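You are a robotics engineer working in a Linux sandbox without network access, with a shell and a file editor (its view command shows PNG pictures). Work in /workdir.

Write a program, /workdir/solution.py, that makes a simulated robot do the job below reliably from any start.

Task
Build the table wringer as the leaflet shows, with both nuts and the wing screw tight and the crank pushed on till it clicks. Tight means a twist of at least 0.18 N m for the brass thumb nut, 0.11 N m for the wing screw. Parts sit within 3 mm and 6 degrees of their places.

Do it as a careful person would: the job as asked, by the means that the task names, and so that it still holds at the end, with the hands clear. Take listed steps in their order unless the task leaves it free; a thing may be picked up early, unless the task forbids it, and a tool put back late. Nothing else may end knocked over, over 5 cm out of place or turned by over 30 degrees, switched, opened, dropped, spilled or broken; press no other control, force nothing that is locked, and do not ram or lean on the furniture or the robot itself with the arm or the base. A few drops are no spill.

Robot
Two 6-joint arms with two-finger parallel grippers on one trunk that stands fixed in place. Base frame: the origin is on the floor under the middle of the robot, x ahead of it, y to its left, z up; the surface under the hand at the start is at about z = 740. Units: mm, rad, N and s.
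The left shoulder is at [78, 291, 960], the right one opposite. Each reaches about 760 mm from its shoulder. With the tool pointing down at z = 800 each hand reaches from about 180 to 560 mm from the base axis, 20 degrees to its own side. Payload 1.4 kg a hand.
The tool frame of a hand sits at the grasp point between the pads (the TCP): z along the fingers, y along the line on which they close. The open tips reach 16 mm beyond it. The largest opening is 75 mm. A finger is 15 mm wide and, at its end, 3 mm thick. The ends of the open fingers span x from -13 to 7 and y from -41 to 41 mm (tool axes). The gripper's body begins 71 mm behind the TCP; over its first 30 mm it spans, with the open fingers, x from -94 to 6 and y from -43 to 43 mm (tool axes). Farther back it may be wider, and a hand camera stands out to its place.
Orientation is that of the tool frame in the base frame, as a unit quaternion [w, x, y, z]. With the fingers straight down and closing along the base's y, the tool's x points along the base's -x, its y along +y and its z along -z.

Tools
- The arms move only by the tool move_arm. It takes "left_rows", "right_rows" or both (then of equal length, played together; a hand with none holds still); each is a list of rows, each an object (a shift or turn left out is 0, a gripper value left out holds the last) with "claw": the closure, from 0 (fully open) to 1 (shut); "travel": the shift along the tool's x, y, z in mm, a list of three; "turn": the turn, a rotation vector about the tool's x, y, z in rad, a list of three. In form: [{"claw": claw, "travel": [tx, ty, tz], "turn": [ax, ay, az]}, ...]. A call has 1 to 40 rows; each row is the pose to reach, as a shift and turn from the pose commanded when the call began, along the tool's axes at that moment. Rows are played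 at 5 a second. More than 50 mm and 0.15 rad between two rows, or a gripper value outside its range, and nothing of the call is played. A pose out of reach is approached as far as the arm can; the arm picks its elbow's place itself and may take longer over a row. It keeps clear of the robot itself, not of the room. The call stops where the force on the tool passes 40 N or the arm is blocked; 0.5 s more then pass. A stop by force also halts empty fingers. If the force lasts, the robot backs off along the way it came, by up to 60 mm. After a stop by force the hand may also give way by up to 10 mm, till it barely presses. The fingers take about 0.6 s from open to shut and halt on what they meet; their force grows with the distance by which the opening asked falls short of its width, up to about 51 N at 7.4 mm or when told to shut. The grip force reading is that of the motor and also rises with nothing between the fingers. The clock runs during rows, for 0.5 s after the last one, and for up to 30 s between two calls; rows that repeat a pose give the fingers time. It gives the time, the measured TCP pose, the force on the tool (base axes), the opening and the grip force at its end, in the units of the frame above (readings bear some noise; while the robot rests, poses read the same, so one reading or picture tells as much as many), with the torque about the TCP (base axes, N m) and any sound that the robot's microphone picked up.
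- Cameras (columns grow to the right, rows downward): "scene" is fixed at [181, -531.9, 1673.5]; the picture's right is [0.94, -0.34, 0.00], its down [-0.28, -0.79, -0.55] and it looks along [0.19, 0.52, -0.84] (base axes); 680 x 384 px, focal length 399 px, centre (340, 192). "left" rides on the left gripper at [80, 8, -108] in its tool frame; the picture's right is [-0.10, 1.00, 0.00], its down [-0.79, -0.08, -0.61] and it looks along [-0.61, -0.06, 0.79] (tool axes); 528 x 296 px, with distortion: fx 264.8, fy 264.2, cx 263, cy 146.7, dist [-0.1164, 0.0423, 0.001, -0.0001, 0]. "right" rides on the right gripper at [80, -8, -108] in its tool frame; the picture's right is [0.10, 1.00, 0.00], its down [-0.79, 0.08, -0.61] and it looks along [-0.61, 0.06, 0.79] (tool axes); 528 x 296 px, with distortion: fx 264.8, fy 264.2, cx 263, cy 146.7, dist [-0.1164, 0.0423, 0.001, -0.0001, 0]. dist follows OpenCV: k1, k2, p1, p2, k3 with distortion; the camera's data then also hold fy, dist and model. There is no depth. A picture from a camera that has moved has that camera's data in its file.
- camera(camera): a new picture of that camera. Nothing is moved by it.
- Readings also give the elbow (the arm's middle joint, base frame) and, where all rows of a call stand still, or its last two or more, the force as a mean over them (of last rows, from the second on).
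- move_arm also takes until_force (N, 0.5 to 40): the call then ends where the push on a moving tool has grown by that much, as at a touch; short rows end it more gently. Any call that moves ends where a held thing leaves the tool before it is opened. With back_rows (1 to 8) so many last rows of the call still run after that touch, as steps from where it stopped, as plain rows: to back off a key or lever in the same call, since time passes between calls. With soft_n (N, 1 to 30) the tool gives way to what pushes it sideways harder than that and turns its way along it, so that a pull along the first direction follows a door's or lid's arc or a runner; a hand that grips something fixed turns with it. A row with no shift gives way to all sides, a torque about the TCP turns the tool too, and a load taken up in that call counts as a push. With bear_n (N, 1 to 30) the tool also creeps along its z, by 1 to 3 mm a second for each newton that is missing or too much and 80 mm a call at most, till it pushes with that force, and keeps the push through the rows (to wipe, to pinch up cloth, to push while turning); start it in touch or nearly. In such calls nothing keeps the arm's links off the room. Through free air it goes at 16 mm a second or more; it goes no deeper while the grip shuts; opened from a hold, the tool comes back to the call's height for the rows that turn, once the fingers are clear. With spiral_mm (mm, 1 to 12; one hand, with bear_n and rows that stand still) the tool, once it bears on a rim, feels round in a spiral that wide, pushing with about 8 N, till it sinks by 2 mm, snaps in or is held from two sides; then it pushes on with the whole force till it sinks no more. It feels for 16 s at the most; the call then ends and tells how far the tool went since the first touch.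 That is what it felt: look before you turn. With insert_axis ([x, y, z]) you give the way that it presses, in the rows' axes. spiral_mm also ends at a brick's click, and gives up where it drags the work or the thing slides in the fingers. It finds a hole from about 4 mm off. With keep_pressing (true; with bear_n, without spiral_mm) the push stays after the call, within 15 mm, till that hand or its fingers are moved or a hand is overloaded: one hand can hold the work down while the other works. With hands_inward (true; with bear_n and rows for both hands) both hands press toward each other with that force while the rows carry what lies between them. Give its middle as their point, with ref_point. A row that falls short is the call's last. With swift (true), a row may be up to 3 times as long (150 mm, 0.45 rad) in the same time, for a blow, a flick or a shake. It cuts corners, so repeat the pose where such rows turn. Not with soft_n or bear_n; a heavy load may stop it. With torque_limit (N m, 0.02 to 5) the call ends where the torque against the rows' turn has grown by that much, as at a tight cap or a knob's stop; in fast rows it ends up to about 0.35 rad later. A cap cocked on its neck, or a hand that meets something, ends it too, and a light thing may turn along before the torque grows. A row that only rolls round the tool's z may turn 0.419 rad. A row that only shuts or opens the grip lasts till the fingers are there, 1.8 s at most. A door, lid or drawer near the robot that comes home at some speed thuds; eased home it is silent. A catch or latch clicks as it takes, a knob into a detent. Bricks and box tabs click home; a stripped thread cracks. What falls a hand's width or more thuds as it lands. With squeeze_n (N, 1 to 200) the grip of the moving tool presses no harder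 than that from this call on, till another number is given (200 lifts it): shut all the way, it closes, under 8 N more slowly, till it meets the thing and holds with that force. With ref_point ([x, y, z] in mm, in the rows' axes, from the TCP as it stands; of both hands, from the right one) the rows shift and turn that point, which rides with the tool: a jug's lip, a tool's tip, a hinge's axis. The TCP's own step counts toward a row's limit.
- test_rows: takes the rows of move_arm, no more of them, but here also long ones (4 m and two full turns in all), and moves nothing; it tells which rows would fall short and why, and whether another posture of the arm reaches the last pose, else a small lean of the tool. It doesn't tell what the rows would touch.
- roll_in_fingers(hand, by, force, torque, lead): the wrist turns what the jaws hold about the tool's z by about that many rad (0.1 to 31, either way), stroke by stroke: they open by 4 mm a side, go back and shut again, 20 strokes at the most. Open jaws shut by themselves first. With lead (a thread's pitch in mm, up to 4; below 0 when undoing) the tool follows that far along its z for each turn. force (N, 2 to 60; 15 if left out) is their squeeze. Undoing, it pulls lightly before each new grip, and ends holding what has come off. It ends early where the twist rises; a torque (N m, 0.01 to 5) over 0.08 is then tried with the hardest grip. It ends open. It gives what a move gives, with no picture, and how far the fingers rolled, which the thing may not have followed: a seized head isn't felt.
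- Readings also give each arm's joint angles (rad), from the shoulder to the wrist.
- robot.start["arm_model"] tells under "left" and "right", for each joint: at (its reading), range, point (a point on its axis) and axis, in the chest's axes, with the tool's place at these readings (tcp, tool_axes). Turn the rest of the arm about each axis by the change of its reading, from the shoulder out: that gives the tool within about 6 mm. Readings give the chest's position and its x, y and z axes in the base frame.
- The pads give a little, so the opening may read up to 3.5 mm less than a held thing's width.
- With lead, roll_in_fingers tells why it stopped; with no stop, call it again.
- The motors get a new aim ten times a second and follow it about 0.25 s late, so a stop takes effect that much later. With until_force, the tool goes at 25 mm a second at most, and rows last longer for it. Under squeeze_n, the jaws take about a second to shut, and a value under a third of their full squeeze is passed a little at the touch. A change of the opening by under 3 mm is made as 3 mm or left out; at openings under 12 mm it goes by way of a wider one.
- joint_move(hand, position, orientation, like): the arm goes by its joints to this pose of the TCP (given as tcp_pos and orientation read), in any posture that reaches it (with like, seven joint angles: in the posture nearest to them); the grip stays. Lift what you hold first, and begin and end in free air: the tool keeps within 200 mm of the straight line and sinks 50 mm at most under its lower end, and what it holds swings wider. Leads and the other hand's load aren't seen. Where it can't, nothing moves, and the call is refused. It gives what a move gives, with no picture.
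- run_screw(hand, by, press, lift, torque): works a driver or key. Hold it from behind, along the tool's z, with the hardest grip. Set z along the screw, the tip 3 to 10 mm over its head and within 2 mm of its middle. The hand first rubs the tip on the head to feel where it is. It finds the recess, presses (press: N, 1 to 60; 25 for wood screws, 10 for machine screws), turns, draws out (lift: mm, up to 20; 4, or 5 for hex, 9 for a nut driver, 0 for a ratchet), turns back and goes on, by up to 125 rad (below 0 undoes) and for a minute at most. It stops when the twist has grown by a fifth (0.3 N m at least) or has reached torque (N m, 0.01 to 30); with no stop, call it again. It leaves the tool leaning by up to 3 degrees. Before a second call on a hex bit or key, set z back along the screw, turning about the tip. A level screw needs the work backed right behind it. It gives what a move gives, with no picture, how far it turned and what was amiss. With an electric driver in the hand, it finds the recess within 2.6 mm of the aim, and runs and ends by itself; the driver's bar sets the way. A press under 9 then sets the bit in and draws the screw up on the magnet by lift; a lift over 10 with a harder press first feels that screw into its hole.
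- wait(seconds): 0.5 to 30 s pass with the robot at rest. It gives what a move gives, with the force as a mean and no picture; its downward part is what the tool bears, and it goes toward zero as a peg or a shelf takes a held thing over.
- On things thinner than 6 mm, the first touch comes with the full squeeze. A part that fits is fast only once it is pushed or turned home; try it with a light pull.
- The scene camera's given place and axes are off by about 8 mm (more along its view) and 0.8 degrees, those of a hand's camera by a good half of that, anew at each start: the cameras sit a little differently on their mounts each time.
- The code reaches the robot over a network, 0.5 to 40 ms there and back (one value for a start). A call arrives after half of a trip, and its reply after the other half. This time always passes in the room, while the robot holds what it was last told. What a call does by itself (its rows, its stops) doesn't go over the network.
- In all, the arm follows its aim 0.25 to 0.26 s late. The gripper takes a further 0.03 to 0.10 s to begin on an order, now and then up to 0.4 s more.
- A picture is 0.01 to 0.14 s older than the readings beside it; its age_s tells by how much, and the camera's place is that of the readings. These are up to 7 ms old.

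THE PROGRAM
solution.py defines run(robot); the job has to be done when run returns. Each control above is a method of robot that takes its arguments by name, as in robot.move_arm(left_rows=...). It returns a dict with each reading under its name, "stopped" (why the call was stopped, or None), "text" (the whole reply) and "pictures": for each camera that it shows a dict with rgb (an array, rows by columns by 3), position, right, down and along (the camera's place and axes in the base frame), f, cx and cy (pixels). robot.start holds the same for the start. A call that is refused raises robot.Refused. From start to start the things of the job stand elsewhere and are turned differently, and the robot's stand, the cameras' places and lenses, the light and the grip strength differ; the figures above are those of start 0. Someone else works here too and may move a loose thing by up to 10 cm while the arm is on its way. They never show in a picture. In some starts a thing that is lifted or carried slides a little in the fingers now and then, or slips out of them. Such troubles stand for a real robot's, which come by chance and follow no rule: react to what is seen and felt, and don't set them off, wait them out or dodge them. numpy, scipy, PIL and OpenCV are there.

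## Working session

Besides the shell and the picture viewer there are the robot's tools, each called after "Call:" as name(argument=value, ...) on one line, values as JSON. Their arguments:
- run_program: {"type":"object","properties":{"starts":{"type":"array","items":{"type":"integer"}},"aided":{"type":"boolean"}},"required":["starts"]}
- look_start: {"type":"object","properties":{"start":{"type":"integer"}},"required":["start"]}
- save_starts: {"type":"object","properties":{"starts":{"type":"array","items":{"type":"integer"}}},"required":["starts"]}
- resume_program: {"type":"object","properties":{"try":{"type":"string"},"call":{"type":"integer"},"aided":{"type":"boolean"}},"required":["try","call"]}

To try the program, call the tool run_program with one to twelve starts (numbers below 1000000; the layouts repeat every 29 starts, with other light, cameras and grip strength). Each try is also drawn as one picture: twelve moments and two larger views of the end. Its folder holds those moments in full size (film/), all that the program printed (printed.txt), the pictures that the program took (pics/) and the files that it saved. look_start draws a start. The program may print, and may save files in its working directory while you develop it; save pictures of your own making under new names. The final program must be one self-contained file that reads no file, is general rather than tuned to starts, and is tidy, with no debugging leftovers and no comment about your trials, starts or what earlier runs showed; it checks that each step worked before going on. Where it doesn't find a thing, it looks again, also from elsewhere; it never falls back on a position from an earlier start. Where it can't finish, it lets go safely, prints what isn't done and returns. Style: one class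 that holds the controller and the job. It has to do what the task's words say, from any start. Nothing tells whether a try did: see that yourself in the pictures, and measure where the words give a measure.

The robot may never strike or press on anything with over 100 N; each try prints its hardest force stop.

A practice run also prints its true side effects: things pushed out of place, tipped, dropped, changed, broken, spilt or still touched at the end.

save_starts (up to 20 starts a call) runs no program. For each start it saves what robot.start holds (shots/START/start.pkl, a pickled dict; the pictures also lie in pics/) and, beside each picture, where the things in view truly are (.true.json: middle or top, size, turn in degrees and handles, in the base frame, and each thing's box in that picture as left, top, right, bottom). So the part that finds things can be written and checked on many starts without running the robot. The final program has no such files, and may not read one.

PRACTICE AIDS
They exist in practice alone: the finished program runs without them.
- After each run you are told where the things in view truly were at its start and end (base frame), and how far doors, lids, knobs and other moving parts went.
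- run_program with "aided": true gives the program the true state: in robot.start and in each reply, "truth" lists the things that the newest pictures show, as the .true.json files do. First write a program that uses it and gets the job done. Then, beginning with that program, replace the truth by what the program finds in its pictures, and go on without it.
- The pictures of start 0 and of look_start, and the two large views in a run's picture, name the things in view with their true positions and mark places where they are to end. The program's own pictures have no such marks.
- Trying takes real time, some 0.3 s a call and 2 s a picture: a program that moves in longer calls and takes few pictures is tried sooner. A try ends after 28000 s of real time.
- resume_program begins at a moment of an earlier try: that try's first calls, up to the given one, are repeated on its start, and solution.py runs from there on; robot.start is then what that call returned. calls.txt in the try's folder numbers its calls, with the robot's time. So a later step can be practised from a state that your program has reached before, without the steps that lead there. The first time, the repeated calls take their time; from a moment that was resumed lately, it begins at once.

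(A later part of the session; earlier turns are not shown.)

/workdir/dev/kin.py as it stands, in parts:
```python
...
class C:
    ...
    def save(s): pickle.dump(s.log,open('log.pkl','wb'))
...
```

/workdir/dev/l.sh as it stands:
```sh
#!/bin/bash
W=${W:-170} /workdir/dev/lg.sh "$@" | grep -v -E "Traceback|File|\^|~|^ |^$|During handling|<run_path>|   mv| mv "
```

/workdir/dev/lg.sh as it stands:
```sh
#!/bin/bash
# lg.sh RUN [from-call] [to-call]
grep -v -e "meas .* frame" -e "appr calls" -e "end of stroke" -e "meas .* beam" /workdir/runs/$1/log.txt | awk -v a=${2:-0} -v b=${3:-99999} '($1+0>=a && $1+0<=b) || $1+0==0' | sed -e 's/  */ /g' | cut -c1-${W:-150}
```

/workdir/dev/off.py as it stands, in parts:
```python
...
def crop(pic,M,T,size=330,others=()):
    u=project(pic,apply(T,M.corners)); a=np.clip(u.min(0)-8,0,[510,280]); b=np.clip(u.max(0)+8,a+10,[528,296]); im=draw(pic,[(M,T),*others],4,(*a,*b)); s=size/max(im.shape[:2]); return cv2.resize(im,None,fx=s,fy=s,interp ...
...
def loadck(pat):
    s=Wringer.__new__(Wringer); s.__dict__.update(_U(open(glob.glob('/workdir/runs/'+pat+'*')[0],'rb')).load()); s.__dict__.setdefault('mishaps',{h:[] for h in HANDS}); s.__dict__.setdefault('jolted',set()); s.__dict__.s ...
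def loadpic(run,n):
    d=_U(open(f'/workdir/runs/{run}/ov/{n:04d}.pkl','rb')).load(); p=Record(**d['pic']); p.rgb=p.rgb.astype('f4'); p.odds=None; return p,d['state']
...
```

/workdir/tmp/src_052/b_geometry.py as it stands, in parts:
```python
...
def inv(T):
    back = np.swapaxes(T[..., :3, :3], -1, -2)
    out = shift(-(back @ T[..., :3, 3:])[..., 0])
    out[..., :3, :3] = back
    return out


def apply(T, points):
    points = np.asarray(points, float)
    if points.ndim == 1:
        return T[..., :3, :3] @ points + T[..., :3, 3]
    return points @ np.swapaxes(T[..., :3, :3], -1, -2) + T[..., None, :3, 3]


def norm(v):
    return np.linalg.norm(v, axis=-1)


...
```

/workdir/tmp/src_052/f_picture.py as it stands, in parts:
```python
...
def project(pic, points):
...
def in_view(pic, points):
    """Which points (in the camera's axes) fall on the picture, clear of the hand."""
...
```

```bash
cd /workdir; cat src/h_find.py; python3 dev/mix.py 053_start313 454,463,475
```

```text
    # -- finding things by their colours and shapes ---------------------------------------------

    def on_level(self, pic, pixels, z):
        """The points at height z that pixels show."""
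        eye = self.eye(pic)
        rays = ray(pic, pixels) @ eye[:3, :3].T
        return eye[:3, 3] + rays * (z - eye[2, 3]) / np.minimum(rays[..., 2:], -1e-3)

    def free_pixels(self, pic, but=None):
        """The pixels that neither the hand nor a known thing explains."""
        if pic.odds is None:
            coarse = np.stack(np.meshgrid(*(np.arange(4, n, 8) for n in pic.size)), -1)
            points = self.on_level(pic, coarse, TABLE)
            inside = (abs(points[..., 0] - 470) < 230) & (abs(points[..., 1]) < 560)
            ground = cv2.resize(inside.astype("u1"), tuple(pic.size), interpolation=cv2.INTER_NEAREST)
            pic.odds = colour_odds(pic, (ground > 0) & ~pic.hidden)
        taken = np.zeros(pic.hidden.shape, "u1")
        for model, T in self.occluders(pic, but):
            if but is None or (model is not SHAPES["cradle"] and norm(apply(T, model.middle)) < norm(
                    apply(inv(self.eye(pic)) @ but.pose, but.model.middle)) + 30):
                image, origin = paint(pic, model, T)
                taken |= cut_out((image >= 0).astype("u1"), -origin, taken.shape)
        return (~pic.hidden & (cv2.dilate(taken, np.ones((3, 3))) == 0)).astype("f4")

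    def slide(self, pic, free, kind, poses, window):
        """The best of some poses, moved along the table to where the thing's colours are."""
        model, eye = SHAPES[kind], self.eye(pic)
        matches = [match_colours(pic, free, model, inv(eye) @ pose, window) for pose in poses]
        best = int(np.argmax([m.gain for m in matches]))
        match, middle = matches[best], apply(poses[best], model.middle)
        target = self.on_level(pic, project(pic, apply(match.T, model.middle)), middle[2])
        match.pose = shift(target - middle) @ poses[best]
        return match

    def guesses(self, pic, free, kind, lying, tried):
        """Poses at which a thing of this kind may lie, from the patches of its colour."""
        model, folds, eye = SHAPES[kind], folds_of(kind, lying), self.eye(pic)
        middle = apply(lying, model.middle)
        stuff = "hole" if kind == "collar" else model.stuffs[0]
        mask = ((pic.odds["pit" if kind == "collar" else stuff] > 0.3) & (free > 0)).astype("u1")
        if kind != "collar":
            mask = cv2.morphologyEx(mask, cv2.MORPH_CLOSE, np.ones((3, 3)))
        _, _, stats, centres = cv2.connectedComponentsWithStats(mask)
        for area, centre in zip(stats[1:, cv2.CC_STAT_AREA], centres[1:]):
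            point = self.on_level(pic, centre, TABLE + 0.6 * middle[2])
            if area < 6 or not (110 < point[0] < 900 and abs(point[1]) < 760):
                continue
            place = shift(point[0], point[1], TABLE)
            image, _ = paint(pic, model, inv(eye) @ place @ shift(-middle * (1, 1, 0)) @ lying)
            ratio = area / max((model.stuffs[image] == stuff).sum(), 1)
            if not 0.2 < ratio < (8 if kind == "collar" else 3) or any(
                    norm(point[:2] - old) < 0.35 * model.radius for old in tried):
                continue
            step = np.clip(10 / model.radius, 10 * DEG, 20 * DEG)
            yaws = np.arange(0, 2 * np.pi / folds - 0.01, step) if folds else np.zeros(1)
            scale = pic.focal[0] / norm(point - eye[:3, 3])
            match = self.slide(pic, free, kind, place @ spin("z", yaws) @ shift(-middle * (1, 1, 0))
                               @ lying, int(0.6 * model.radius * scale) + 3)
            for turns in ((-0.5, 0, 0.5), (-0.25, 0, 0.25)) if folds else ():
                poses = about(apply(match.pose, model.middle), spin("z", np.multiply(turns, step)))
                match = self.slide(pic, free, kind, poses @ match.pose, 6)
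            if match.colour > (0 if kind == "collar" else 0.25) and match.sight > 0.3:
                if match.sight > 0.85:
                    tried.append(point[:2])
                yield match.pose

    def judge(self, kind, pose, views):
        """How well a thing at this pose agrees with all pictures, and a bettered pose."""
        model, merits, weights, poses = SHAPES[kind], [], [], []
        for pic, free in views:
            back = inv(self.eye(pic))
            middle = apply(back @ pose, model.middle)
            if middle[2] < 50 or (abs(project(pic, middle) - pic.centre) > pic.centre + 60).any():
                continue
            scale = pic.focal[0] / norm(middle)
            match = self.slide(pic, free, kind, [pose], int(8 * scale) + 2)
            if match.sight < (0.7 if model.radius < 40 else 0.3):
                continue
            R = pose[:3, :3]
            spread = model.slack.copy()
            spread[:3, :3] += R.T @ np.diag([9, 9, 0.5]) @ R
            spread[3:, 3:] += R.T @ np.diag([3e-5, 3e-5, 0.01]) @ R
            fit = fit_edges(pic, model, back @ match.pose, spread, self.occluders(pic, None),
                            reaches=(2.5,) if model.radius < 40 else (5, 2.5))
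            merits.append(fit.share + 0.3 * min(match.colour + 0.6 * (kind == "collar"), 1.3))
            weights.append((scale * match.sight) ** 3)
            turn = yaw_of(inv(back) @ fit.T @ inv(pose))
            centre = apply(inv(back) @ fit.T, model.middle)
            poses.append(shift((centre - apply(pose, model.middle)) * (1, 1, 0))
                         @ about(apply(pose, model.middle), spin("z", turn)) @ pose)
        if not merits:
            return 0, pose
        best = np.argmax(np.multiply(merits, weights))
        return (np.dot(merits, weights) + 0.6 * 0.03) / (sum(weights) + 0.03), poses[best]

    def rests(self, kind):
        """The ways in which a thing that is looked for may lie; the rollers come in their cradle."""
        rests = [LYING.get(kind, np.eye(4))]
        if kind in SUPPORTS:
            rests.append(shift(0, 0, SUPPORTS[kind][1]) @ rests[0])
        if any(thing.lost for thing in self.all_of(kind)):
            return rests + FALLEN.get(kind, [])
        return rests[1:] if "roller" in kind else rests[:1]

    def has_place(self, kind, pose, found):
        """Whether a thing can lie at a pose, for all that is known of the other things."""
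        middle = apply(pose, SHAPES[kind].middle)
        support, height = SUPPORTS.get(kind, (None, 0))
        if self.table is not None and apply_planes(self.table, middle) > 0:
            return False
        for other, T in found + [(t.kind, t.pose) for t in self.things if not (t.hand or t.lost)]:
            if other == support:
                over = distance(SHAPES[other], apply(inv(T), [(*middle[:2], TABLE + 4)]))[0] < 2
                if over != (pose[2, 3] - TABLE - LYING.get(kind, np.eye(4))[2, 3] > height / 2):
                    return False
            elif (distance(SHAPES[other], apply(inv(T), [middle]))[0] < 7
                  or (other == kind and norm(middle - apply(T, SHAPES[kind].middle)) < 25)):
                return False
        return True

    def find(self, wanted, pics, thorough):
        """Looks for things ({kind: number}) in pictures; gives (kind, pose) of those it finds."""
        views = [(pic, self.free_pixels(pic)) for pic in pics]
        rated = []
        for kind in wanted:
            tried, judged = [], []
            for pose in [pose for view, lying in product(views, self.rests(kind))
                         for pose in self.guesses(*view, kind, lying, [] if thorough else tried)]:
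                if not any(self.same(kind, pose, old, 6, 0.15) for old in judged):
                    judged.append(pose)
                    merit, pose = self.judge(kind, pose, views)
                    odd = kind in RIGHTING and pose[2, 2] < 0.7
                    rated.append((merit - odd * (0.05 if kind == "spring" else 0.15), pose, kind))
        found = []
        for merit, pose, kind in sorted(rated, key=lambda r: -r[0]):
            if (merit > (0.85 if SHAPES[kind].radius < 60 else 0.7) and self.has_place(kind, pose, found)
                    and sum(k == kind for k, _ in found) < wanted[kind]):
                found.append((kind, pose))
        return found

    @staticmethod
    def same(kind, A, B, mm, rad):
        folds = folds_of(kind, A)
        turn = wrap(yaw_of(A @ inv(B)), 2 * np.pi / folds) if folds else 0
        return norm(A[:3, 3] - B[:3, 3]) < mm and abs(turn) + norm((A - B)[2, :3]) < rad

    def fit_askew(self, pic, thing):
        """Fits a long thing that may have come to lean on another; tells whether that worked."""
        back, others = inv(self.eye(pic)), self.occluders(pic, thing)
        x, y, turn = grid(np.arange(-48, 49, 16), np.arange(-48, 49, 16), (0, -0.25, 0.25))
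        starts = shift(x, y, 6) @ about(apply(thing.pose, thing.model.middle), spin("z", turn)) @ thing.pose
        fits = [fit_edges(pic, thing.model, back @ start, np.diag([100] * 3 + [0.02] * 3), others,
                          reaches=(10, 6, 4, 2.5)) for start in starts]
        best = max(fits, key=lambda fit: (fit.share - 0.6) * fit.count)
        pose, lying = inv(back) @ best.T, LYING.get(thing.kind, np.eye(4))
        low = apply(pose, thing.model.corners)[:, 2].min() - TABLE
        if best.share > 0.8 and best.count > 50 and -8 < low < 45:
            for guess in (flat(*pose[:2, 3], yaw_of(pose)) @ lying, pose):
                thing.pose = guess
                self.doubt(thing, 4, 0.04)
                if self.measure(pic, thing, least=best.share - 0.1).good:
                    return True
        return False

    def locate(self, pic, thing, least=0.55, insist=False):
        """Measures a thing; where its place in the picture is unsure, its colours lead the way."""
        expected, H = self.expect(pic, thing)
        middle = apply(expected, thing.model.middle)
        if middle[2] < 30 or not in_view(pic, apply(expected, thing.model.points[::5])).any():
            return Record(good=False, count=0, share=0)
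        sigma = np.sqrt(np.trace(H[:3] @ self.cov @ H[:3].T)) * pic.focal[0] / norm(middle)
        start = None
        if sigma > 3:
            free, start = self.free_pixels(pic, thing), expected
            for window in (int(min(2.5 * sigma, 70)), 6):
                start = match_colours(pic, free, thing.model, start, window).T
        fit = self.measure(pic, thing, start, least)
        if not fit.good and fit.count and insist:
            x, y, turn = grid(*[np.arange(-9, 9.1, 1.5)] * 2, np.arange(-6, 6.1, 2) / thing.model.radius)
            motions = inv(thing.pose) @ shift(x, y, 0) @ about(thing.pose[:3, 3], spin("z", turn))
            spread = np.diag([1] * 3 + [1e-4] * 3) + thing.model.slack
            start = seek(pic, thing.model, expected, motions @ thing.pose, spread,
                         self.occluders(pic, thing)).T
            self.loosen(thing, 3, 2 / thing.model.radius)
            fit = self.measure(pic, thing, start, least - 0.13)
        return fit
```

```bash
cd /workdir; W=170 dev/l.sh 053_start302 | tail -60; ls runs/053_start302 runs/053_start302/film
```

```text
188 348s frame [473.4 -72.9] -140 miss [-6.2 -7. 0. ] [0. 0. 1.7]
188 348s CK swing cpu 128 rss 456
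188 348s walks 7 (4.5, [(1, 45), (1, -40)], ['board'], array([ 445., -152.]), -135)
188 348s PLAN pan left cost 2.5 tilt 10 zz 1.0>1.00 at [ 0. 48.6 13. ] [403.1 398.3 740. ] -> [400. 480. 740.] cpu 0.6
188 348s PLAN pan left cost 4.4 tilt 45 zz 1.0>1.00 at [-43. 48.6 13. ] [400. 480. 740.] -> [ 580. -180. 740.] cpu 0.6
188 348s PLAN pan right cost 2.9 tilt 30 zz 1.0>1.00 at [ 0. 48.6 13. ] [ 580. -180. 740.] -> [413.3 -18.3 762. ] cpu 0.6
188 348s PLAN wooden roller left cost 2.5 tilt 30 zz 1.0>0.86 at [-2.5 0. -4.3] [566.6 229.1 770. ] -> [413.3 -18.3 820. ] cpu 3.1
188 348s PLAN top roller left cost 4.6 tilt 0 zz 1.0>0.86 at [0. 0. 3.] [644.6 203.8 770. ] -> [413.3 -18.3 864. ] cpu 1.7
188 348s next_walk cpu 31
188 348s PLAN collar right cost 2.2 tilt 30 zz 1.0>1.00 at [-0.2 0. 10.9] [452.7 85.1 740. ] -> [ 400. -270. 740.] cpu 0.3
191 382s meas 191 collar share 0.93 n 76 sur 1 [0.1 1.9 0.4] [ 0.1 -0. 0. ]
194 387s shut 18.6 [0.5, 3.2, 2.8]
196 389s load 196 collar share 1.00 n 52 w 18.6 [-0.7 0. 0.4] [-0. 1. 0.]
197 395s > move_arm | stopped in row 23 (right hand): the held thing left the tool; the commanded pose is now the measured one
198 396s shut 0.0 [-0.8, -1.3, 0.0]
198 396s RECOVER
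251 532s PLAN board right cost 2.1 tilt 10 zz 1.0>1.00 at [-15.1 0. 11. ] [ 404.1 -390.5 740. ] -> [ 550. -300. 740.] cpu 0.1
254 535s meas 254 board share 1.00 n 155 sur 1 [-0.7 0.3 -0.3] [ 0. 0.1 -0.1]
256 540s shut 49.0 [-1.1, 0.5, 4.4]
258 542s load 258 board share 0.99 n 146 w 49.0 [0.9 0.1 0.5] [ 0.1 -0. -0.2]
260 545s load 260 board share 0.98 n 146 w 49.0 [0.9 0.1 0.6] [ 0.1 -0.1 -0.2]
265 551s meas 265 board share 0.97 n 156 sur 1 [0.6 0.2 0.2] [-0. 0.1 0.4]
318 684s RECOVER
370 819s PLAN beam right cost 3.4 tilt 45 zz 1.0>1.00 at [ 1.4 0. 10.6] [ 444.9 -599.7 740. ] -> [ 610. -270. 740.] cpu 0.0
378 836s shut 53.9 [-6.3, 2.6, 3.8]
380 839s load 380 beam share 0.92 n 155 w 53.9 [-0.6 -0.1 0.7] [-0.6 -0.5 -0.1]
381 843s ARRIVAL right [-5.1 6.1 -3.8]
382 843s load 382 beam share 0.87 n 155 w 53.9 [-0.6 -0.1 0.7] [-0.5 -0.4 -0.1]
384 846s RECOVER
386 855s ARRIVAL right [-13.6 4.5 -0.8]
387 855s load 387 beam share 0.85 n 130 w 53.9 [-0.6 0.1 0.3] [ 0.1 2.1 -0. ]
390 860s > move_arm | right hand out of reach, approached as far as the arm can: row 1 (row 1: the arm can't take that pose from this posture; short by 0.0 mm and 0.07 ra
401 892s meas 401 board share 0.07 n 242 sur 0 BAD [ 0.3 0.5 -0.3] [ 0. -0. 0.]
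401 892s meas 401 board share 0.15 n 246 sur 1 BAD [ 0.2 2.3 -0.2] [ 0. -0. -0.6]
401 892s meas 401 guide share 1.00 n 45 sur 0 [ 0.4 -0.6 -0.2] [-0. 0. -0.]
401 892s meas 401 nut share 0.98 n 99 sur 3 [ 0.9 -1.4 0.5] [-0. -0. -0.]
403 895s meas 403 board share 0.44 n 231 sur 67 BAD [ 0.4 -26.1 0.1] [-0. 0.1 -0.3]
403 895s meas 403 board share 0.19 n 236 sur 8 BAD [ -0.1 -12.1 0.2] [-0. 0. -0.5]
405 897s meas 405 board share 0.46 n 233 sur 40 BAD [ 1.7 -27.5 -0.2] [-0. 0. -0.2]
405 897s meas 405 board share 0.15 n 244 sur 9 BAD [ -0.4 -15.6 0.1] [-0. 0. -0.3]
409 908s meas 407 board share 1.00 n 175 sur 1 [-1.6 1.9 -1. ] [ 0.1 -0. -0.6]
409 908s meas 409 board share 0.99 n 237 sur 6 [ 1.9 -2.2 -0.3] [-0. 0. 0.7]
444 1005s ARRIVAL left [ 8.2 2.4 -1.2]
457 1033s PLAN beam right cost 3.3 tilt 20 zz 1.0>1.00 at [ 0.7 0. 10.1] [ 444.7 -598.7 740. ] -> [415. 90. 740.] cpu 0.9
457 1033s PLAN beam left cost 4.1 tilt 45 zz 1.0>1.00 at [ 1.4 0. 10.6] [415. 90. 740.] -> [625. 465. 740.] cpu 0.9
463 1044s shut 53.9 [-0.7, -0.3, 2.9]
465 1046s load 465 beam share 0.99 n 166 w 53.9 [ 0.1 -0. 0.4] [-0.1 0. -0.5]
468 1058s load 468 beam share 0.97 n 167 w 53.9 [1.6 0.1 5.1] [ 0.1 -1.2 0.2]
473 1065s PLAN beam left cost 3.4 tilt 45 zz 1.0>1.00 at [ 1.4 0. 10.6] [413.5 89.7 740. ] -> [625. 465. 740.] cpu 0.1
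482 1087s shut 53.9 [6.4, 1.6, 5.1]
484 1089s load 484 beam share 0.87 n 148 w 53.9 [ 0.2 -0. 0.9] [-0.5 0.7 0.4]
486 1098s ARRIVAL left [-6.9 -5.1 -9.3]
487 1098s load 487 beam share 0.88 n 146 w 53.9 [ 0.1 -0.1 1.2] [-0.5 0.6 0.5]
500 1129s ARRIVAL right [-7.5 1. 1.4]
544 1255s RECOVER
595 1380s RECOVER
597 1388s ARRIVAL right [-7.4 0.6 1.2]
641 1509s ARRIVAL right [-7.6 -1.5 2.1]
651 1535s RECOVER
702 1664s CK crash cpu 269 rss 456
runs/053_start302:
calls.txt
ck0044_survey.pkl
ck0188_swing.pkl
ck0702_crash.pkl
film
film.png
log.txt
ov
pics
printed.txt
solution.py

runs/053_start302/film:
00_0s.png
01_38s.png
02_110s.png
03_187s.png
04_268s.png
05_404s.png
06_565s.png
07_785s.png
08_1027s.png
09_1269s.png
10_1489s.png
11_1664s.png
```

```bash
cd /workdir; ls runs/053_start302/pics | sed -n '40,80p' | tr '\n' ' '; sed -n '195,203p' runs/053_start302/calls.txt | cut -c1-400
```

```text
039_right.png 041_right.json 041_right.png 044_right.json 044_right.png 046_right.json 046_right.png 049_right.json 049_right.png 051_right.json 051_right.png 057_left.json 057_left.png 063_left.json 063_left.png 067_left.json 067_left.png 073_left.json 073_left.png 079_right.json 079_right.png 083_right.json 083_right.png 087_right.json 087_right.png 093_right.json 093_right.png 096_right.json 096_right.png 108_right.json 108_right.png 112_right.json 112_right.png 119_right.json 119_right.png 121_right.json 121_right.png 123_right.json 123_right.png 127_right.json 127_right.png 195 389.0 s move_arm
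196 389.1 s camera
197 395.1 s move_arm
198 396.0 s move_arm
199 398.5 s move_arm
200 399.5 s move_arm
201 399.5 s camera
202 403.9 s move_arm
203 403.9 s camera
```

View /workdir/tmp/a.png

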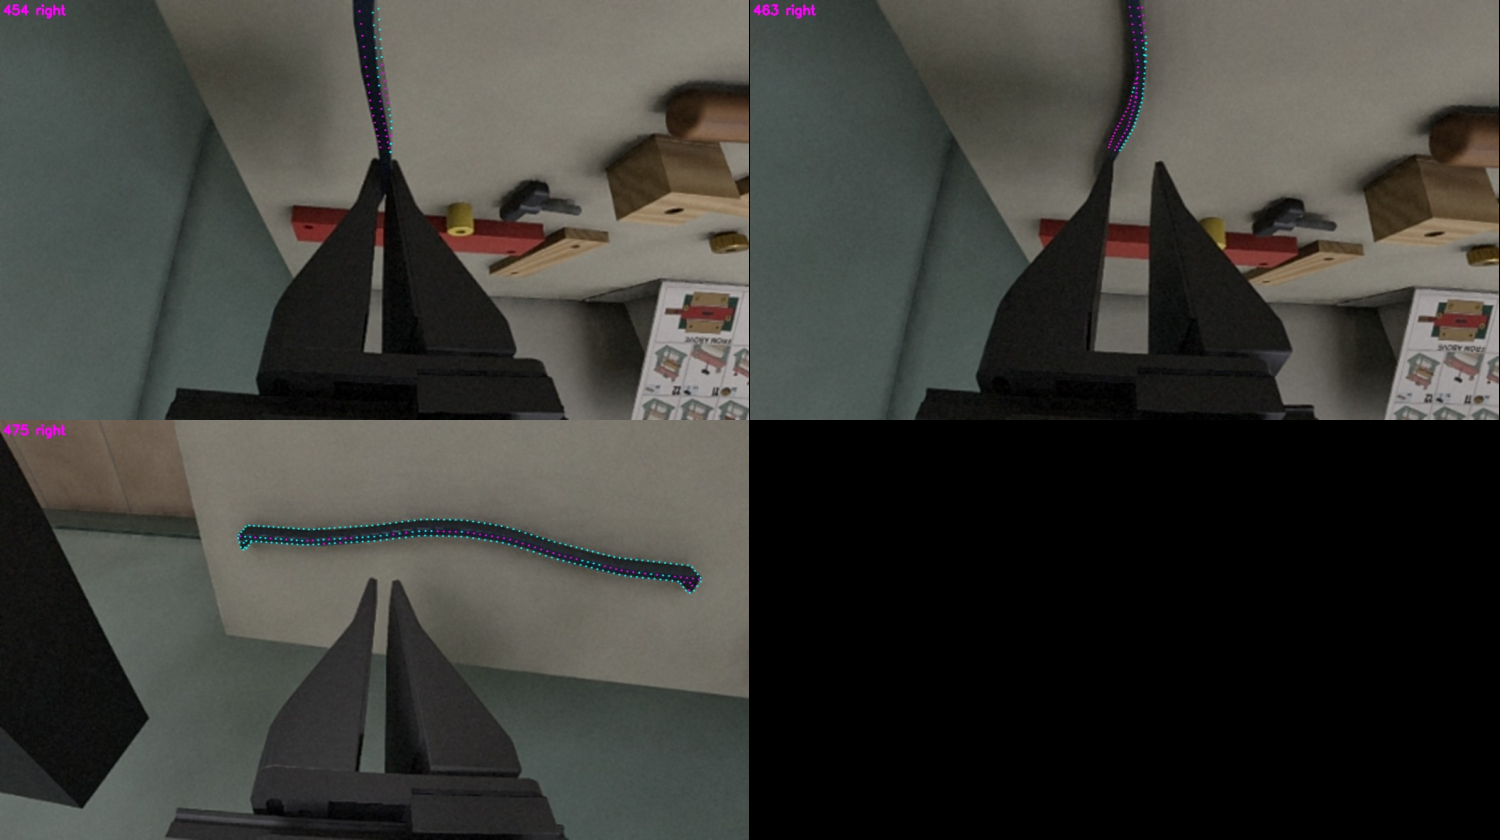

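View /workdir/runs/053_start302/film/05_404s.png

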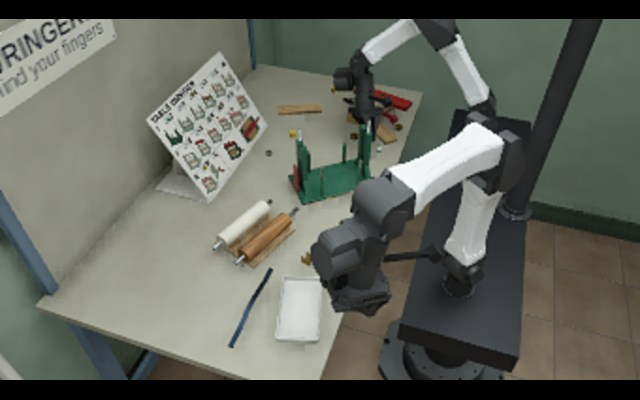

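```bash
cd /workdir; cat > /tmp/t1.py <<'E'
exec(open('/workdir/dev/off.py').read())
import glob,json
from PIL import Image
run='053_start302'
ims=[]
for f in ['05_404s','06_565s','11_1664s']:
    im=Image.open(f'runs/{run}/film/{f}.png'); print(im.size)
    ims.append(im.crop((220,100,420,220)).resize((800,480),Image.LANCZOS))
W=Image.new('RGB',(1600,960))
for i,im in enumerate(ims): W.paste(im,((i%2)*800,(i//2)*480))
W.save('tmp/a.png')
E
python3 /tmp/t1.py; cat dev/off.py | head -60; cat src/k_survey.py
```

```text
(640, 400)
(640, 400)
(640, 400)
"""offline helpers"""
import sys,pickle,glob,time,json; sys.path.insert(0,'/workdir/dev')
exec(''.join(open(f).read() for f in sorted(glob.glob('/workdir/src/[a-y]*.py'))))
from sheet import sheet
np.set_printoptions(suppress=True,precision=2,linewidth=200)
def qpose(r,h):
    w,x,y,z=r[h+'_orientation']; T=shift(r[h+'_tcp_pos']); T[:3,:3]=Rotation.from_quat([x,y,z,w]).as_matrix(); return T
def blank():
    return Wringer(Record(start={k:v for h in HANDS for k,v in ((h+'_tcp_pos',PARKED[h][:3,3]),(h+'_orientation',np.roll(Rotation.from_matrix(PARKED[h][:3,:3]).as_quat(),1)),(h+'_width',75))}))
def offline(L,fing=None):
    s=blank()
    P=[]
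    for h in HANDS:
        S=[p for p in L if p['cam']==h]
        m=np.array([inv(qpose(p['read'],h))@picture(p).given for p in S]); s.given[h]=m[0]@twist(np.median(untwist(inv(m[0])@m),0))
        s.mount[h],q=fit_mount(h,[(picture(p),p['read'][h+'_width']) for p in S[:8]])
    for p in L:
        if p['cam']=='scene': P.append(None); continue
        h=p['cam']; pic=picture(p); pic.hand=h; pic.q=inverse(h,pic.given@inv(s.given[h]))[0]; pic.hidden=hand_mask(pic,s.mount[h],p['read'][h+'_width']); pic.tag=p['tag']; pic.raw=p; P.append(pic)
    return s,P
def draw(pic,items,s=3,box=None,gam=.7,mask=False):
    im=(255*(pic.rgb/255.)**gam).astype('u1')
    if mask: im[cv2.morphologyEx(pic.hidden.astype('u1'),cv2.MORPH_GRADIENT,np.ones((2,2)))>0]=(0,255,0)
    im=cv2.resize(im,None,fx=s,fy=s,interpolation=cv2.INTER_CUBIC)
    for i,(M,T) in enumerate(items):
        E=visible_edges(pic,M,T,[o for j,o in enumerate(items) if j!=i])
        for u in E.pixels: cv2.circle(im,tuple((((u+.5)*s-.5)*16).astype(int)),int(5*s),(255,0,255) if i%2==0 else (0,255,255),-1,cv2.LINE_AA,4)
    if box is not None: im=im[int(max(box[1],0)*s):int(box[3]*s),int(max(box[0],0)*s):int(box[2]*s)]
    return im
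def crop(pic,M,T,size=330,others=()):
    u=project(pic,apply(T,M.corners)); a=np.clip(u.min(0)-8,0,[510,280]); b=np.clip(u.max(0)+8,a+10,[528,296]); im=draw(pic,[(M,T),*others],4,(*a,*b)); s=size/max(im.shape[:2]); return cv2.resize(im,None,fx=s,fy=s,interpolation=cv2.INTER_AREA)
exec(open('/workdir/dev/hooks.py').read().split('class Dev')[0].replace('precision=1','precision=2'))
def loadck(pat):
    s=Wringer.__new__(Wringer); s.__dict__.update(_U(open(glob.glob('/workdir/runs/'+pat+'*')[0],'rb')).load()); s.__dict__.setdefault('mishaps',{h:[] for h in HANDS}); s.__dict__.setdefault('jolted',set()); s.__dict__.setdefault('shaken',False); s.__dict__.setdefault('knocks',[]); s.__dict__.setdefault('station',s.frame.pose); [t.__dict__.setdefault(k,False) for t in s.things for k in ('askew','begun','laid')]; s.__dict__.setdefault('vain',0); [t.__dict__.setdefault('snags',0) for t in s.things]; return s
def loadpic(run,n):
    d=_U(open(f'/workdir/runs/{run}/ov/{n:04d}.pkl','rb')).load(); p=Record(**d['pic']); p.rgb=p.rgb.astype('f4'); p.odds=None; return p,d['state']
def allpics(run): return [loadpic(run,int(f[-8:-4]))[0] for f in sorted(glob.glob(f'/workdir/runs/{run}/ov/*.pkl'))]
    # -- looking round --------------------------------------------------------------------------

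    def learn_cameras(self):
        """Finds how each camera sits on its hand, from pictures of the fingers."""
        rows = {}
        for hand in HANDS:
            goal = pointing(hand, *VIEWS[0])
            steps = untwist(inv(self.order[hand]) @ between(self.order[hand], goal, 12))
            rows[hand + "_rows"] = [{"travel": v[:3].tolist(), "turn": v[3:].tolist()} for v in steps]
            self.order[hand] = goal
        self.call("move_arm", **rows)
        shots = {hand: [] for hand in HANDS}
        for opening in (50, 25, 5):
            rows = [{"claw": 1 - opening / OPEN}] * 2
            self.call("move_arm", left_rows=rows, right_rows=rows)
            for hand in HANDS:
                pic = picture(self.robot.camera(camera=hand)["pictures"][hand])
                shots[hand].append((pic, self.width(hand), inv(self.reading(hand)) @ pic.given))
                self.opening[hand] = opening
        for hand in HANDS:
            given = np.array([shot[2] for shot in shots[hand]])
            self.given[hand] = given[0] @ twist(np.median(untwist(inv(given[0]) @ given), 0))
            self.mount[hand] = fit_mount(hand, [shot[:2] for shot in shots[hand]])[0]
            self.lens[hand] = shots[hand][0][0]

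    def survey(self):
        """Finds the frame and all the other things."""
        pics = []
        for aside in (0, -45):
            for hand in HANDS:
                for x, y, *rest in VIEWS:
                    self.go(hand, pointing(hand, x, y + aside, *rest))
                    pics.append(self.look(hand))
                self.go(hand, PARKED[hand])
            if self.find_frame(pics):
                break
        else:
            raise Setback("the frame is not to be seen")
        self.find_leaflet(pics)
        self.collect(pics)
        self.comb(np.exp(-((CELLS[:, 1] - self.frame.pose[1, 3] + 100) / 520) ** 4), pics, 14)
        self.table = np.array([self.table_edge(pics, side * DEG) for side in (90, 180, 270)])

    def table_edge(self, pics, side):
        """The first straight step in colour beyond the things on one side, as a plane."""
        corners = np.concatenate([apply(t.pose, t.model.corners) for t in self.things])
        turns = spin("z", side + np.arange(-4, 5) * DEG)
        local = apply(inv(turns), corners[corners[:, 0] < 650])
        out = local[..., 0].max(1)[:, None] + np.arange(-16, 320, 4)
        lengthwise = np.linspace(local[4, :, 1].min(), local[4, :, 1].max(), 16)
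        points = np.stack(np.broadcast_arrays(out[..., None], lengthwise, TABLE), -1)
        steps = []
        for pic in pics:
            seen = apply(inv(self.eye(pic)) @ turns[:, None], points)
            tone = np.log(sample(pic.rgb, project(pic, seen)) + 8)
            tone[~in_view(pic, seen)] = np.nan
            steps.append(tone[:, 4:] - tone[:, :-4])
        steps = np.ma.masked_invalid(np.concatenate(steps, 2))
        size = np.ma.median(abs(steps).max(-1), 2).filled(0) * (steps.count(2)[..., 0] > 8)
        first = np.argmax(size.max(0) > 0.22)
        size = (size * (size > 0.22))[:, first:first + 14]
        k, far = np.unravel_index(size.argmax(), size.shape)
        return np.r_[turns[k, :2, 0], 12 - out[k, first + far + 2]]

    def frame_guesses(self, pics):
        """The places at which the frame may stand, the best first, each with its picture."""
        found = []
        for pic in pics:
            for pose in self.guesses(pic, self.free_pixels(pic), "frame", np.eye(4), []):
                fit = fit_edges(pic, SHAPES["frame"], inv(self.eye(pic)) @ pose,
                                np.diag([225] * 3 + [0.0025, 0.0025, 0.01]), reaches=(8, 5, 3, 2.5))
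                found.append(((fit.share - 0.7) * fit.count, pose, pic))
        return sorted((f for f in found if f[0] > 0), key=lambda f: -f[0])

    def find_frame(self, pics):
        """Takes in the frame; tells whether the pictures show it."""
        found = self.frame_guesses(pics)
        if not found:
            return False
        self.frame = self.add_thing("frame", found[0][1], (25, 0.12))
        left = list({id(pic): pic for pic in [f[2] for f in found] + pics}.values())
        for rounds in range(2):
            left = [pic for pic in left if not self.locate(pic, self.frame, 0.65).good]
            self.face(self.frame, pics)
        return True

    def find_leaflet(self, pics):
        """The leaflet leans behind the things, facing the robot; its white face gives it away."""
        x, y = grid(np.arange(540, 900, 10), np.arange(-450, 560, 14))
        up, across = grid(np.r_[-0.12, -0.05, 0.03:1:0.13, 1.08], np.r_[-250, -224, -200:201:40, 224, 250])
        signs = np.where((abs(up - 0.5) < 0.5) & (abs(across) < 211), 1, -1)
        poses, votes = flat(x, y, 0), 0
        for pic in pics:
            white = self.free_pixels(pic) * ((pic.odds["paper"] > 0.3) - np.float32(0.25))
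            seen = apply(inv(self.eye(pic)) @ poses, np.c_[150 * up, across, 5 + 260 * up])
            votes += (sample(white, project(pic, seen)) * in_view(pic, seen)) @ signs
        leaflet = self.add_thing("leaflet", poses[votes.argmax()], (10, 0.05))
        for pic in pics:
            self.measure(pic, leaflet, least=0.6)

    def face(self, thing, pics):
        """Turns a thing end for end if the pictures agree better with that."""
        poses, votes = thing.pose @ HALF_TURNS, np.zeros(2)
        for pic, k in product(pics, (0, 1)):
            fit = fit_edges(pic, thing.model, inv(self.eye(pic)) @ poses[k],
                            np.diag([1] * 3 + [1e-4] * 3), self.occluders(pic, thing), reaches=(2.5,))
            if fit.count:
                telling = abs(distance(thing.model, apply(HALF_TURNS[1], fit.edges.points))) > 2
                votes[k] += (fit.edges.found - 0.5) @ (fit.edges.weights * telling)
        thing.pose, thing.unsure = poses[votes.argmax()], np.ptp(votes) < 12

    def tell_ends(self, roller):
        """Takes more pictures till it is plain at which end of a roller its long shaft is."""
        ends, pics = apply(roller.pose, [(126, 0, 0), (-126, 0, 0)]), []
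        while roller.unsure and len(pics) < 4:
            pics.append(self.look_at(ends))
            self.anchor(pics[-1])
            self.locate(pics[-1], roller)
            self.face(roller, pics)
        roller.unsure = False

    def missing(self, groups=GROUPS):
        counts = {kind: count - sum(t.kind == kind and not t.lost for t in self.things)
                  for group in groups for kind, count in group.items()}
        return {kind: count for kind, count in counts.items() if count > 0}

    def collect(self, pics):
        """Takes in those of the missing things that these pictures show."""
        for thorough, group in product((False, True) if len(pics) > 2 else (True,), GROUPS):
            wanted = self.missing([group])
            for kind, pose in self.find(wanted, pics, thorough) if wanted else ():
                known = next((t for t in self.things if t.kind == kind and t.lost), None)
                thing = known or self.add_thing(kind, pose)
                thing.pose, thing.lost, thing.seat = pose, False, None
                self.doubt(thing, 6, 0.08)
                fits = [self.locate(pic, thing, 0.7).good for pic in pics]
                if known and thing.model.radius > 60 and not any(fits):
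                    thing.lost = not self.fit_askew(pics[-1], thing)
                if kind == "wooden roller":
                    self.face(thing, pics)
        rollers = [t for t in self.things if "roller" in t.kind]
        if len(rollers) == 2 and not self.all_of("cradle"):
            x, y, _ = (rollers[0].pose[:3, 3] + rollers[1].pose[:3, 3]) / 2
            cradle = self.add_thing("cradle", flat(x, y, yaw_of(rollers[0].pose)), (4, 0.03))
            for pic in pics:
                self.locate(pic, cradle, 0.6)
            for roller in rollers:
                x, y, z = apply(inv(cradle.pose), roller.pose[:3, 3])
                turn = np.pi * (abs(yaw_of(inv(cradle.pose) @ roller.pose)) > 1.5)
                roller.pose = cradle.pose @ shift(x, 41 * np.sign(y), z) @ spin("z", turn)
                self.doubt(roller, 2, 0.02)

    def all_of(self, kind):
        return [thing for thing in self.things if thing.kind == kind]

    def sight(self, hand, eyes, points, exact=True):
        """How closely cameras at these poses see each of some points; 0 where it is hidden."""
        lens = self.lens[hand]
        lens.hidden = hand_mask(lens, self.mount[hand], self.opening[hand])
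        seen = apply(inv(eyes), points)
        inner = (abs(project(lens, seen) - lens.centre) < lens.centre - 22).all(-1)
        steep = np.clip((eyes[:, 2:3, 3] - points[:, 2]) / norm(seen) / 0.7, 0.2, 1)
        near = (np.minimum(260 / norm(seen), 1.3) * steep) ** 2 * (in_view(lens, seen) & inner)
        screens = [(SHELF, np.eye(4))] + [(thing.model, inv(thing.pose)) for thing in self.things
                                          if not (thing.hand or thing.lost) and thing.model.radius > 60]
        for (eye, row), (model, back) in product(zip(eyes, near), screens) if exact else ():
            if row.any():
                start, shown = apply(back, eye[:3, 3]), np.flatnonzero(row)
                rays = apply(back, points[shown]) - start
                row[shown] *= (1 - cast(model, start, rays)[0]) * norm(rays) < 3
        return near

    def viewpoint(self, points, weights, hands=HANDS):
        """The hand and the pose from which some points are seen best."""
        best, count = (0, None, None), 500
        for hand in hands:
            targets = points[self.random.choice(len(points), count, p=weights / weights.sum())]
            yaw, tilt, lean, away = self.random.uniform((-2, -0.3, -0.4, 190), (2, 0.9, 0.4, 380),
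                                                        (count, 4)).T
            heading = np.arctan2(*(targets - shoulder(hand))[:, 1::-1].T)
            turns = (spin("z", heading) @ spin("y", -tilt) @ spin("x", lean) @ spin("z", yaw) @ DOWN)
            line = self.mount[hand][:3, 3] + np.outer(away, (-0.42, 0, 0.91))
            tools = shift(targets) @ turns @ shift(-line)
            tools = tools[self.reach(hand, tools) > 0.12]
            effort = 1 + norm(tools[:, :3, 3] - self.tool(hand)[:3, 3]) / 1500
            sights = self.sight(hand, tools @ self.mount[hand], points, False)
            effort /= 1 + sights.all(1)
            merit = sights @ weights / effort
            order = np.argsort(-merit)[:60]
            if len(order):
                order = order[self.clearance(hand, tools[order], self.opening[hand], alone=True) > 22][:16]
            for k in order:
                merit = self.sight(hand, tools[[k]] @ self.mount[hand], points)[0] @ weights / effort[k]
                best = max(best, (merit, hand, tools[k]), key=lambda b: b[0])
        return best[1:]

    def look_at(self, points, hands=HANDS):
        """Takes a picture of some points from a good place."""
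        for _ in range(5):
            hand, tool = self.viewpoint(points, np.ones(len(points)), hands)
            if hand:
                self.travel(hand, tool, 5)
                return self.look(hand)
        raise Setback("no camera can be brought to where it is needed")

    def comb(self, weights, pics, tries):
        """Takes more pictures of the likely cells of the table till no part is missing."""
        def discount(pic):
            weights[:] *= np.exp(-2.5 * self.sight(pic.hand, self.eye(pic)[None], CELLS)[0])

        weights *= self.gaps(CELLS[None])[0] > 8
        for pic in pics:
            discount(pic)
        for _ in range(tries):
            if not self.missing():
                return
            hand, tool = self.viewpoint(CELLS, weights)
            if hand:
                with suppress(Setback):
                    self.travel(hand, tool, 5)
                pics = [self.look(hand)]
                self.anchor(pics[0])
                discount(pics[0])
                for kind, pose in self.find(self.missing(), pics, True):
                    with suppress(Setback):
                        pics[1:] = [self.look_at(apply(pose, SHAPES[kind].points))]
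                        self.anchor(pics[1])
                    self.collect(pics)

    def anchor(self, pic, least=0.6):
        """Corrects the arm's errors by the frame and its beam; tells whether either shows."""
        marks = [self.frame] + [thing for thing in self.all_of("beam") if thing.seat]
        fits = [self.locate(pic, thing, least) for thing in marks]
        if not any(fit.good for fit in fits) and sum(fit.count for fit in fits) > 60:
            self.shake(pic.hand, 0.6 * DEG)
            fits = [self.locate(pic, thing, least + 0.05) for thing in marks]
        return any(fit.good for fit in fits)

    def misplaced(self, pic):
        """Whether much of the frame should show in a picture, and does not."""
        fit = self.measure(pic, self.frame)
        return fit.count > 120 and fit.share < 0.45
```

View /workdir/tmp/a.png

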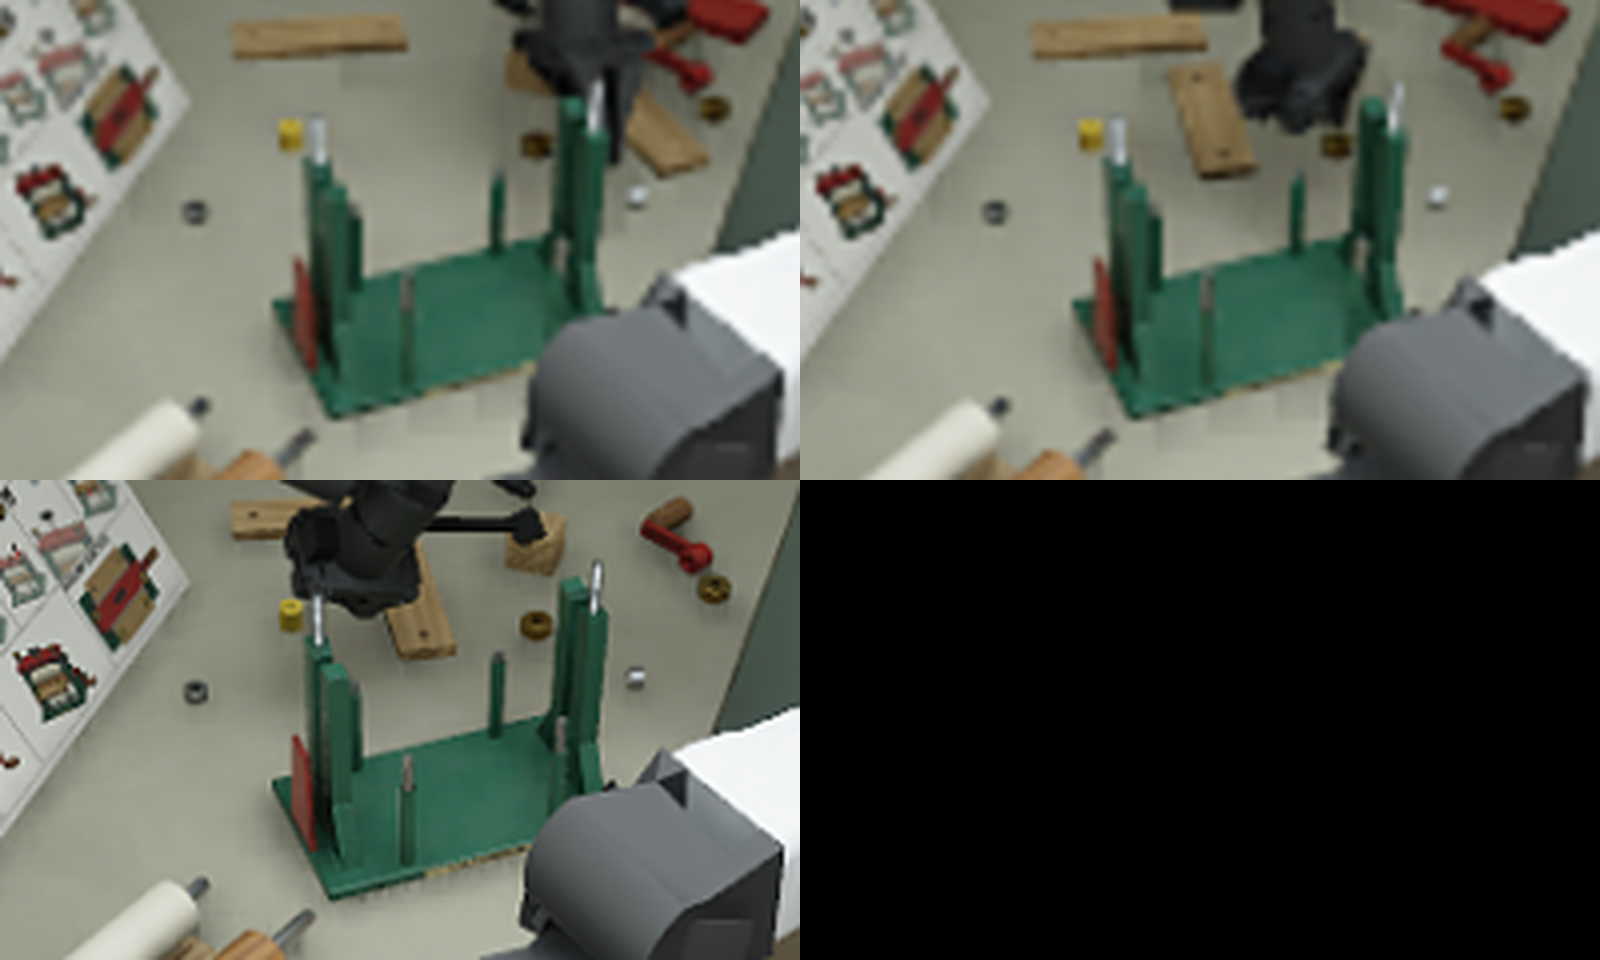

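```bash
cd /workdir; export OMP_NUM_THREADS=1; cat > /tmp/t1.py <<'E'
exec(open('/workdir/dev/off.py').read())
run='053_start302'
s=loadck(run+'/ck0702')
ims=[]
for f in sorted(glob.glob(f'runs/{run}/ov/*.pkl')):
    n=int(f[-8:-4])
    if not 199<n<420: continue
    p,st=loadpic(run,n)
    eye=s.eye(p)
    P=np.array([[310,-190,750.]])
    q=apply(inv(eye),P)
    if in_view(p,q)[0] and norm(q)[0]<330:
        im=(255*(p.rgb/255.)**.8).astype('u1').copy(); cv2.putText(im,str(n),(4,16),0,.6,(255,0,255),2); u=project(p,q)[0]; cv2.circle(im,tuple(u.astype(int)),40,(255,0,255),1); ims.append(im)
print(len(ims))
ims=ims[:12]
while len(ims)%3: ims.append(0*ims[0])
cv2.imwrite('tmp/a.png',np.vstack([np.hstack(ims[i:i+3]) for i in range(0,len(ims),3)])[...,::-1])
E
python3 /tmp/t1.py &
cat > /tmp/t2.py <<'E'
exec(open('/workdir/dev/off.py').read())
run='053_start313'
p,st=loadpic(run,475); print(type(st), st.keys() if hasattr(st,'keys') else len(st))
E
python3 /tmp/t2.py; cat dev/mix.py; wait; sed -n 1,331p src/f_picture.py | grep -n "def \|PALETTE\|pit" 
```

```text
<class 'dict'> dict_keys(['things', 'errors', 'cov', 'mount', 'seen_at', 'truth'])
import sys,cv2,numpy as np,glob
# mix.py run item,item  (item: call number, or fNN for a film picture) -> tmp/a.png
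ims=[]; a=sys.argv[1:]
for run,ns in zip(a[::2],a[1::2]):
    for n in ns.split(','):
        ims.append(cv2.imread(glob.glob(f'/workdir/runs/{run}/film/{n[1:]}_*')[0] if n[0]=='f' else min(glob.glob(f'/workdir/runs/{run}/ov/*.jpg'),key=lambda f:abs(int(f[-8:-4])-int(n)))))
k=len(ims); c=1 if k==1 else 2 if k<=4 else 3; w=min(1056,1500//c); h=w*592//1056
def fit(i):
    s=min(w/i.shape[1],h/i.shape[0]); j=cv2.resize(i,None,fx=s,fy=s,interpolation=cv2.INTER_AREA)[:h,:w]; o=np.zeros((h,w,3),'u1'); o[:j.shape[0],:j.shape[1]]=j; return o
ims=[fit(i) for i in ims]
while len(ims)%c: ims.append(0*ims[0])
cv2.imwrite('/workdir/tmp/a.png',np.vstack([np.hstack(ims[i:i+c]) for i in range(0,len(ims),c)]))
6
4:def picture(raw):
15:def project(pic, points):
25:def ray(pic, pixels):
33:def sample(image, pixels):
40:def in_view(pic, points):
49:def hand_mask(pic, mount, width):
62:def visible_edges(pic, model, T, others=()):
99:def colour_steps(pic, edges, reach):
115:def edge_jacobian(pic, T, edges):
123:def fit_edges(pic, model, expected, spread, others=(), start=None, reaches=(4, 2.5)):
149:def seek(pic, model, T, motions, spread, others=()):
174:def finger_edges(pic, mounts, width):
187:def fit_mount(hand, shots):
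192:    def mounts(v):
242:def colour_odds(pic, ground):
263:    def likeness(mean, spread):
273:    pits = cv2.morphologyEx(tone[..., 2], cv2.MORPH_BLACKHAT,
275:    return {**odds, "pit": np.maximum(odds["hole"], pits - 0.1)}
278:def paint(pic, model, T, border=0):
303:def cut_out(image, origin, shape):
309:def match_colours(pic, free, model, T, window):
```

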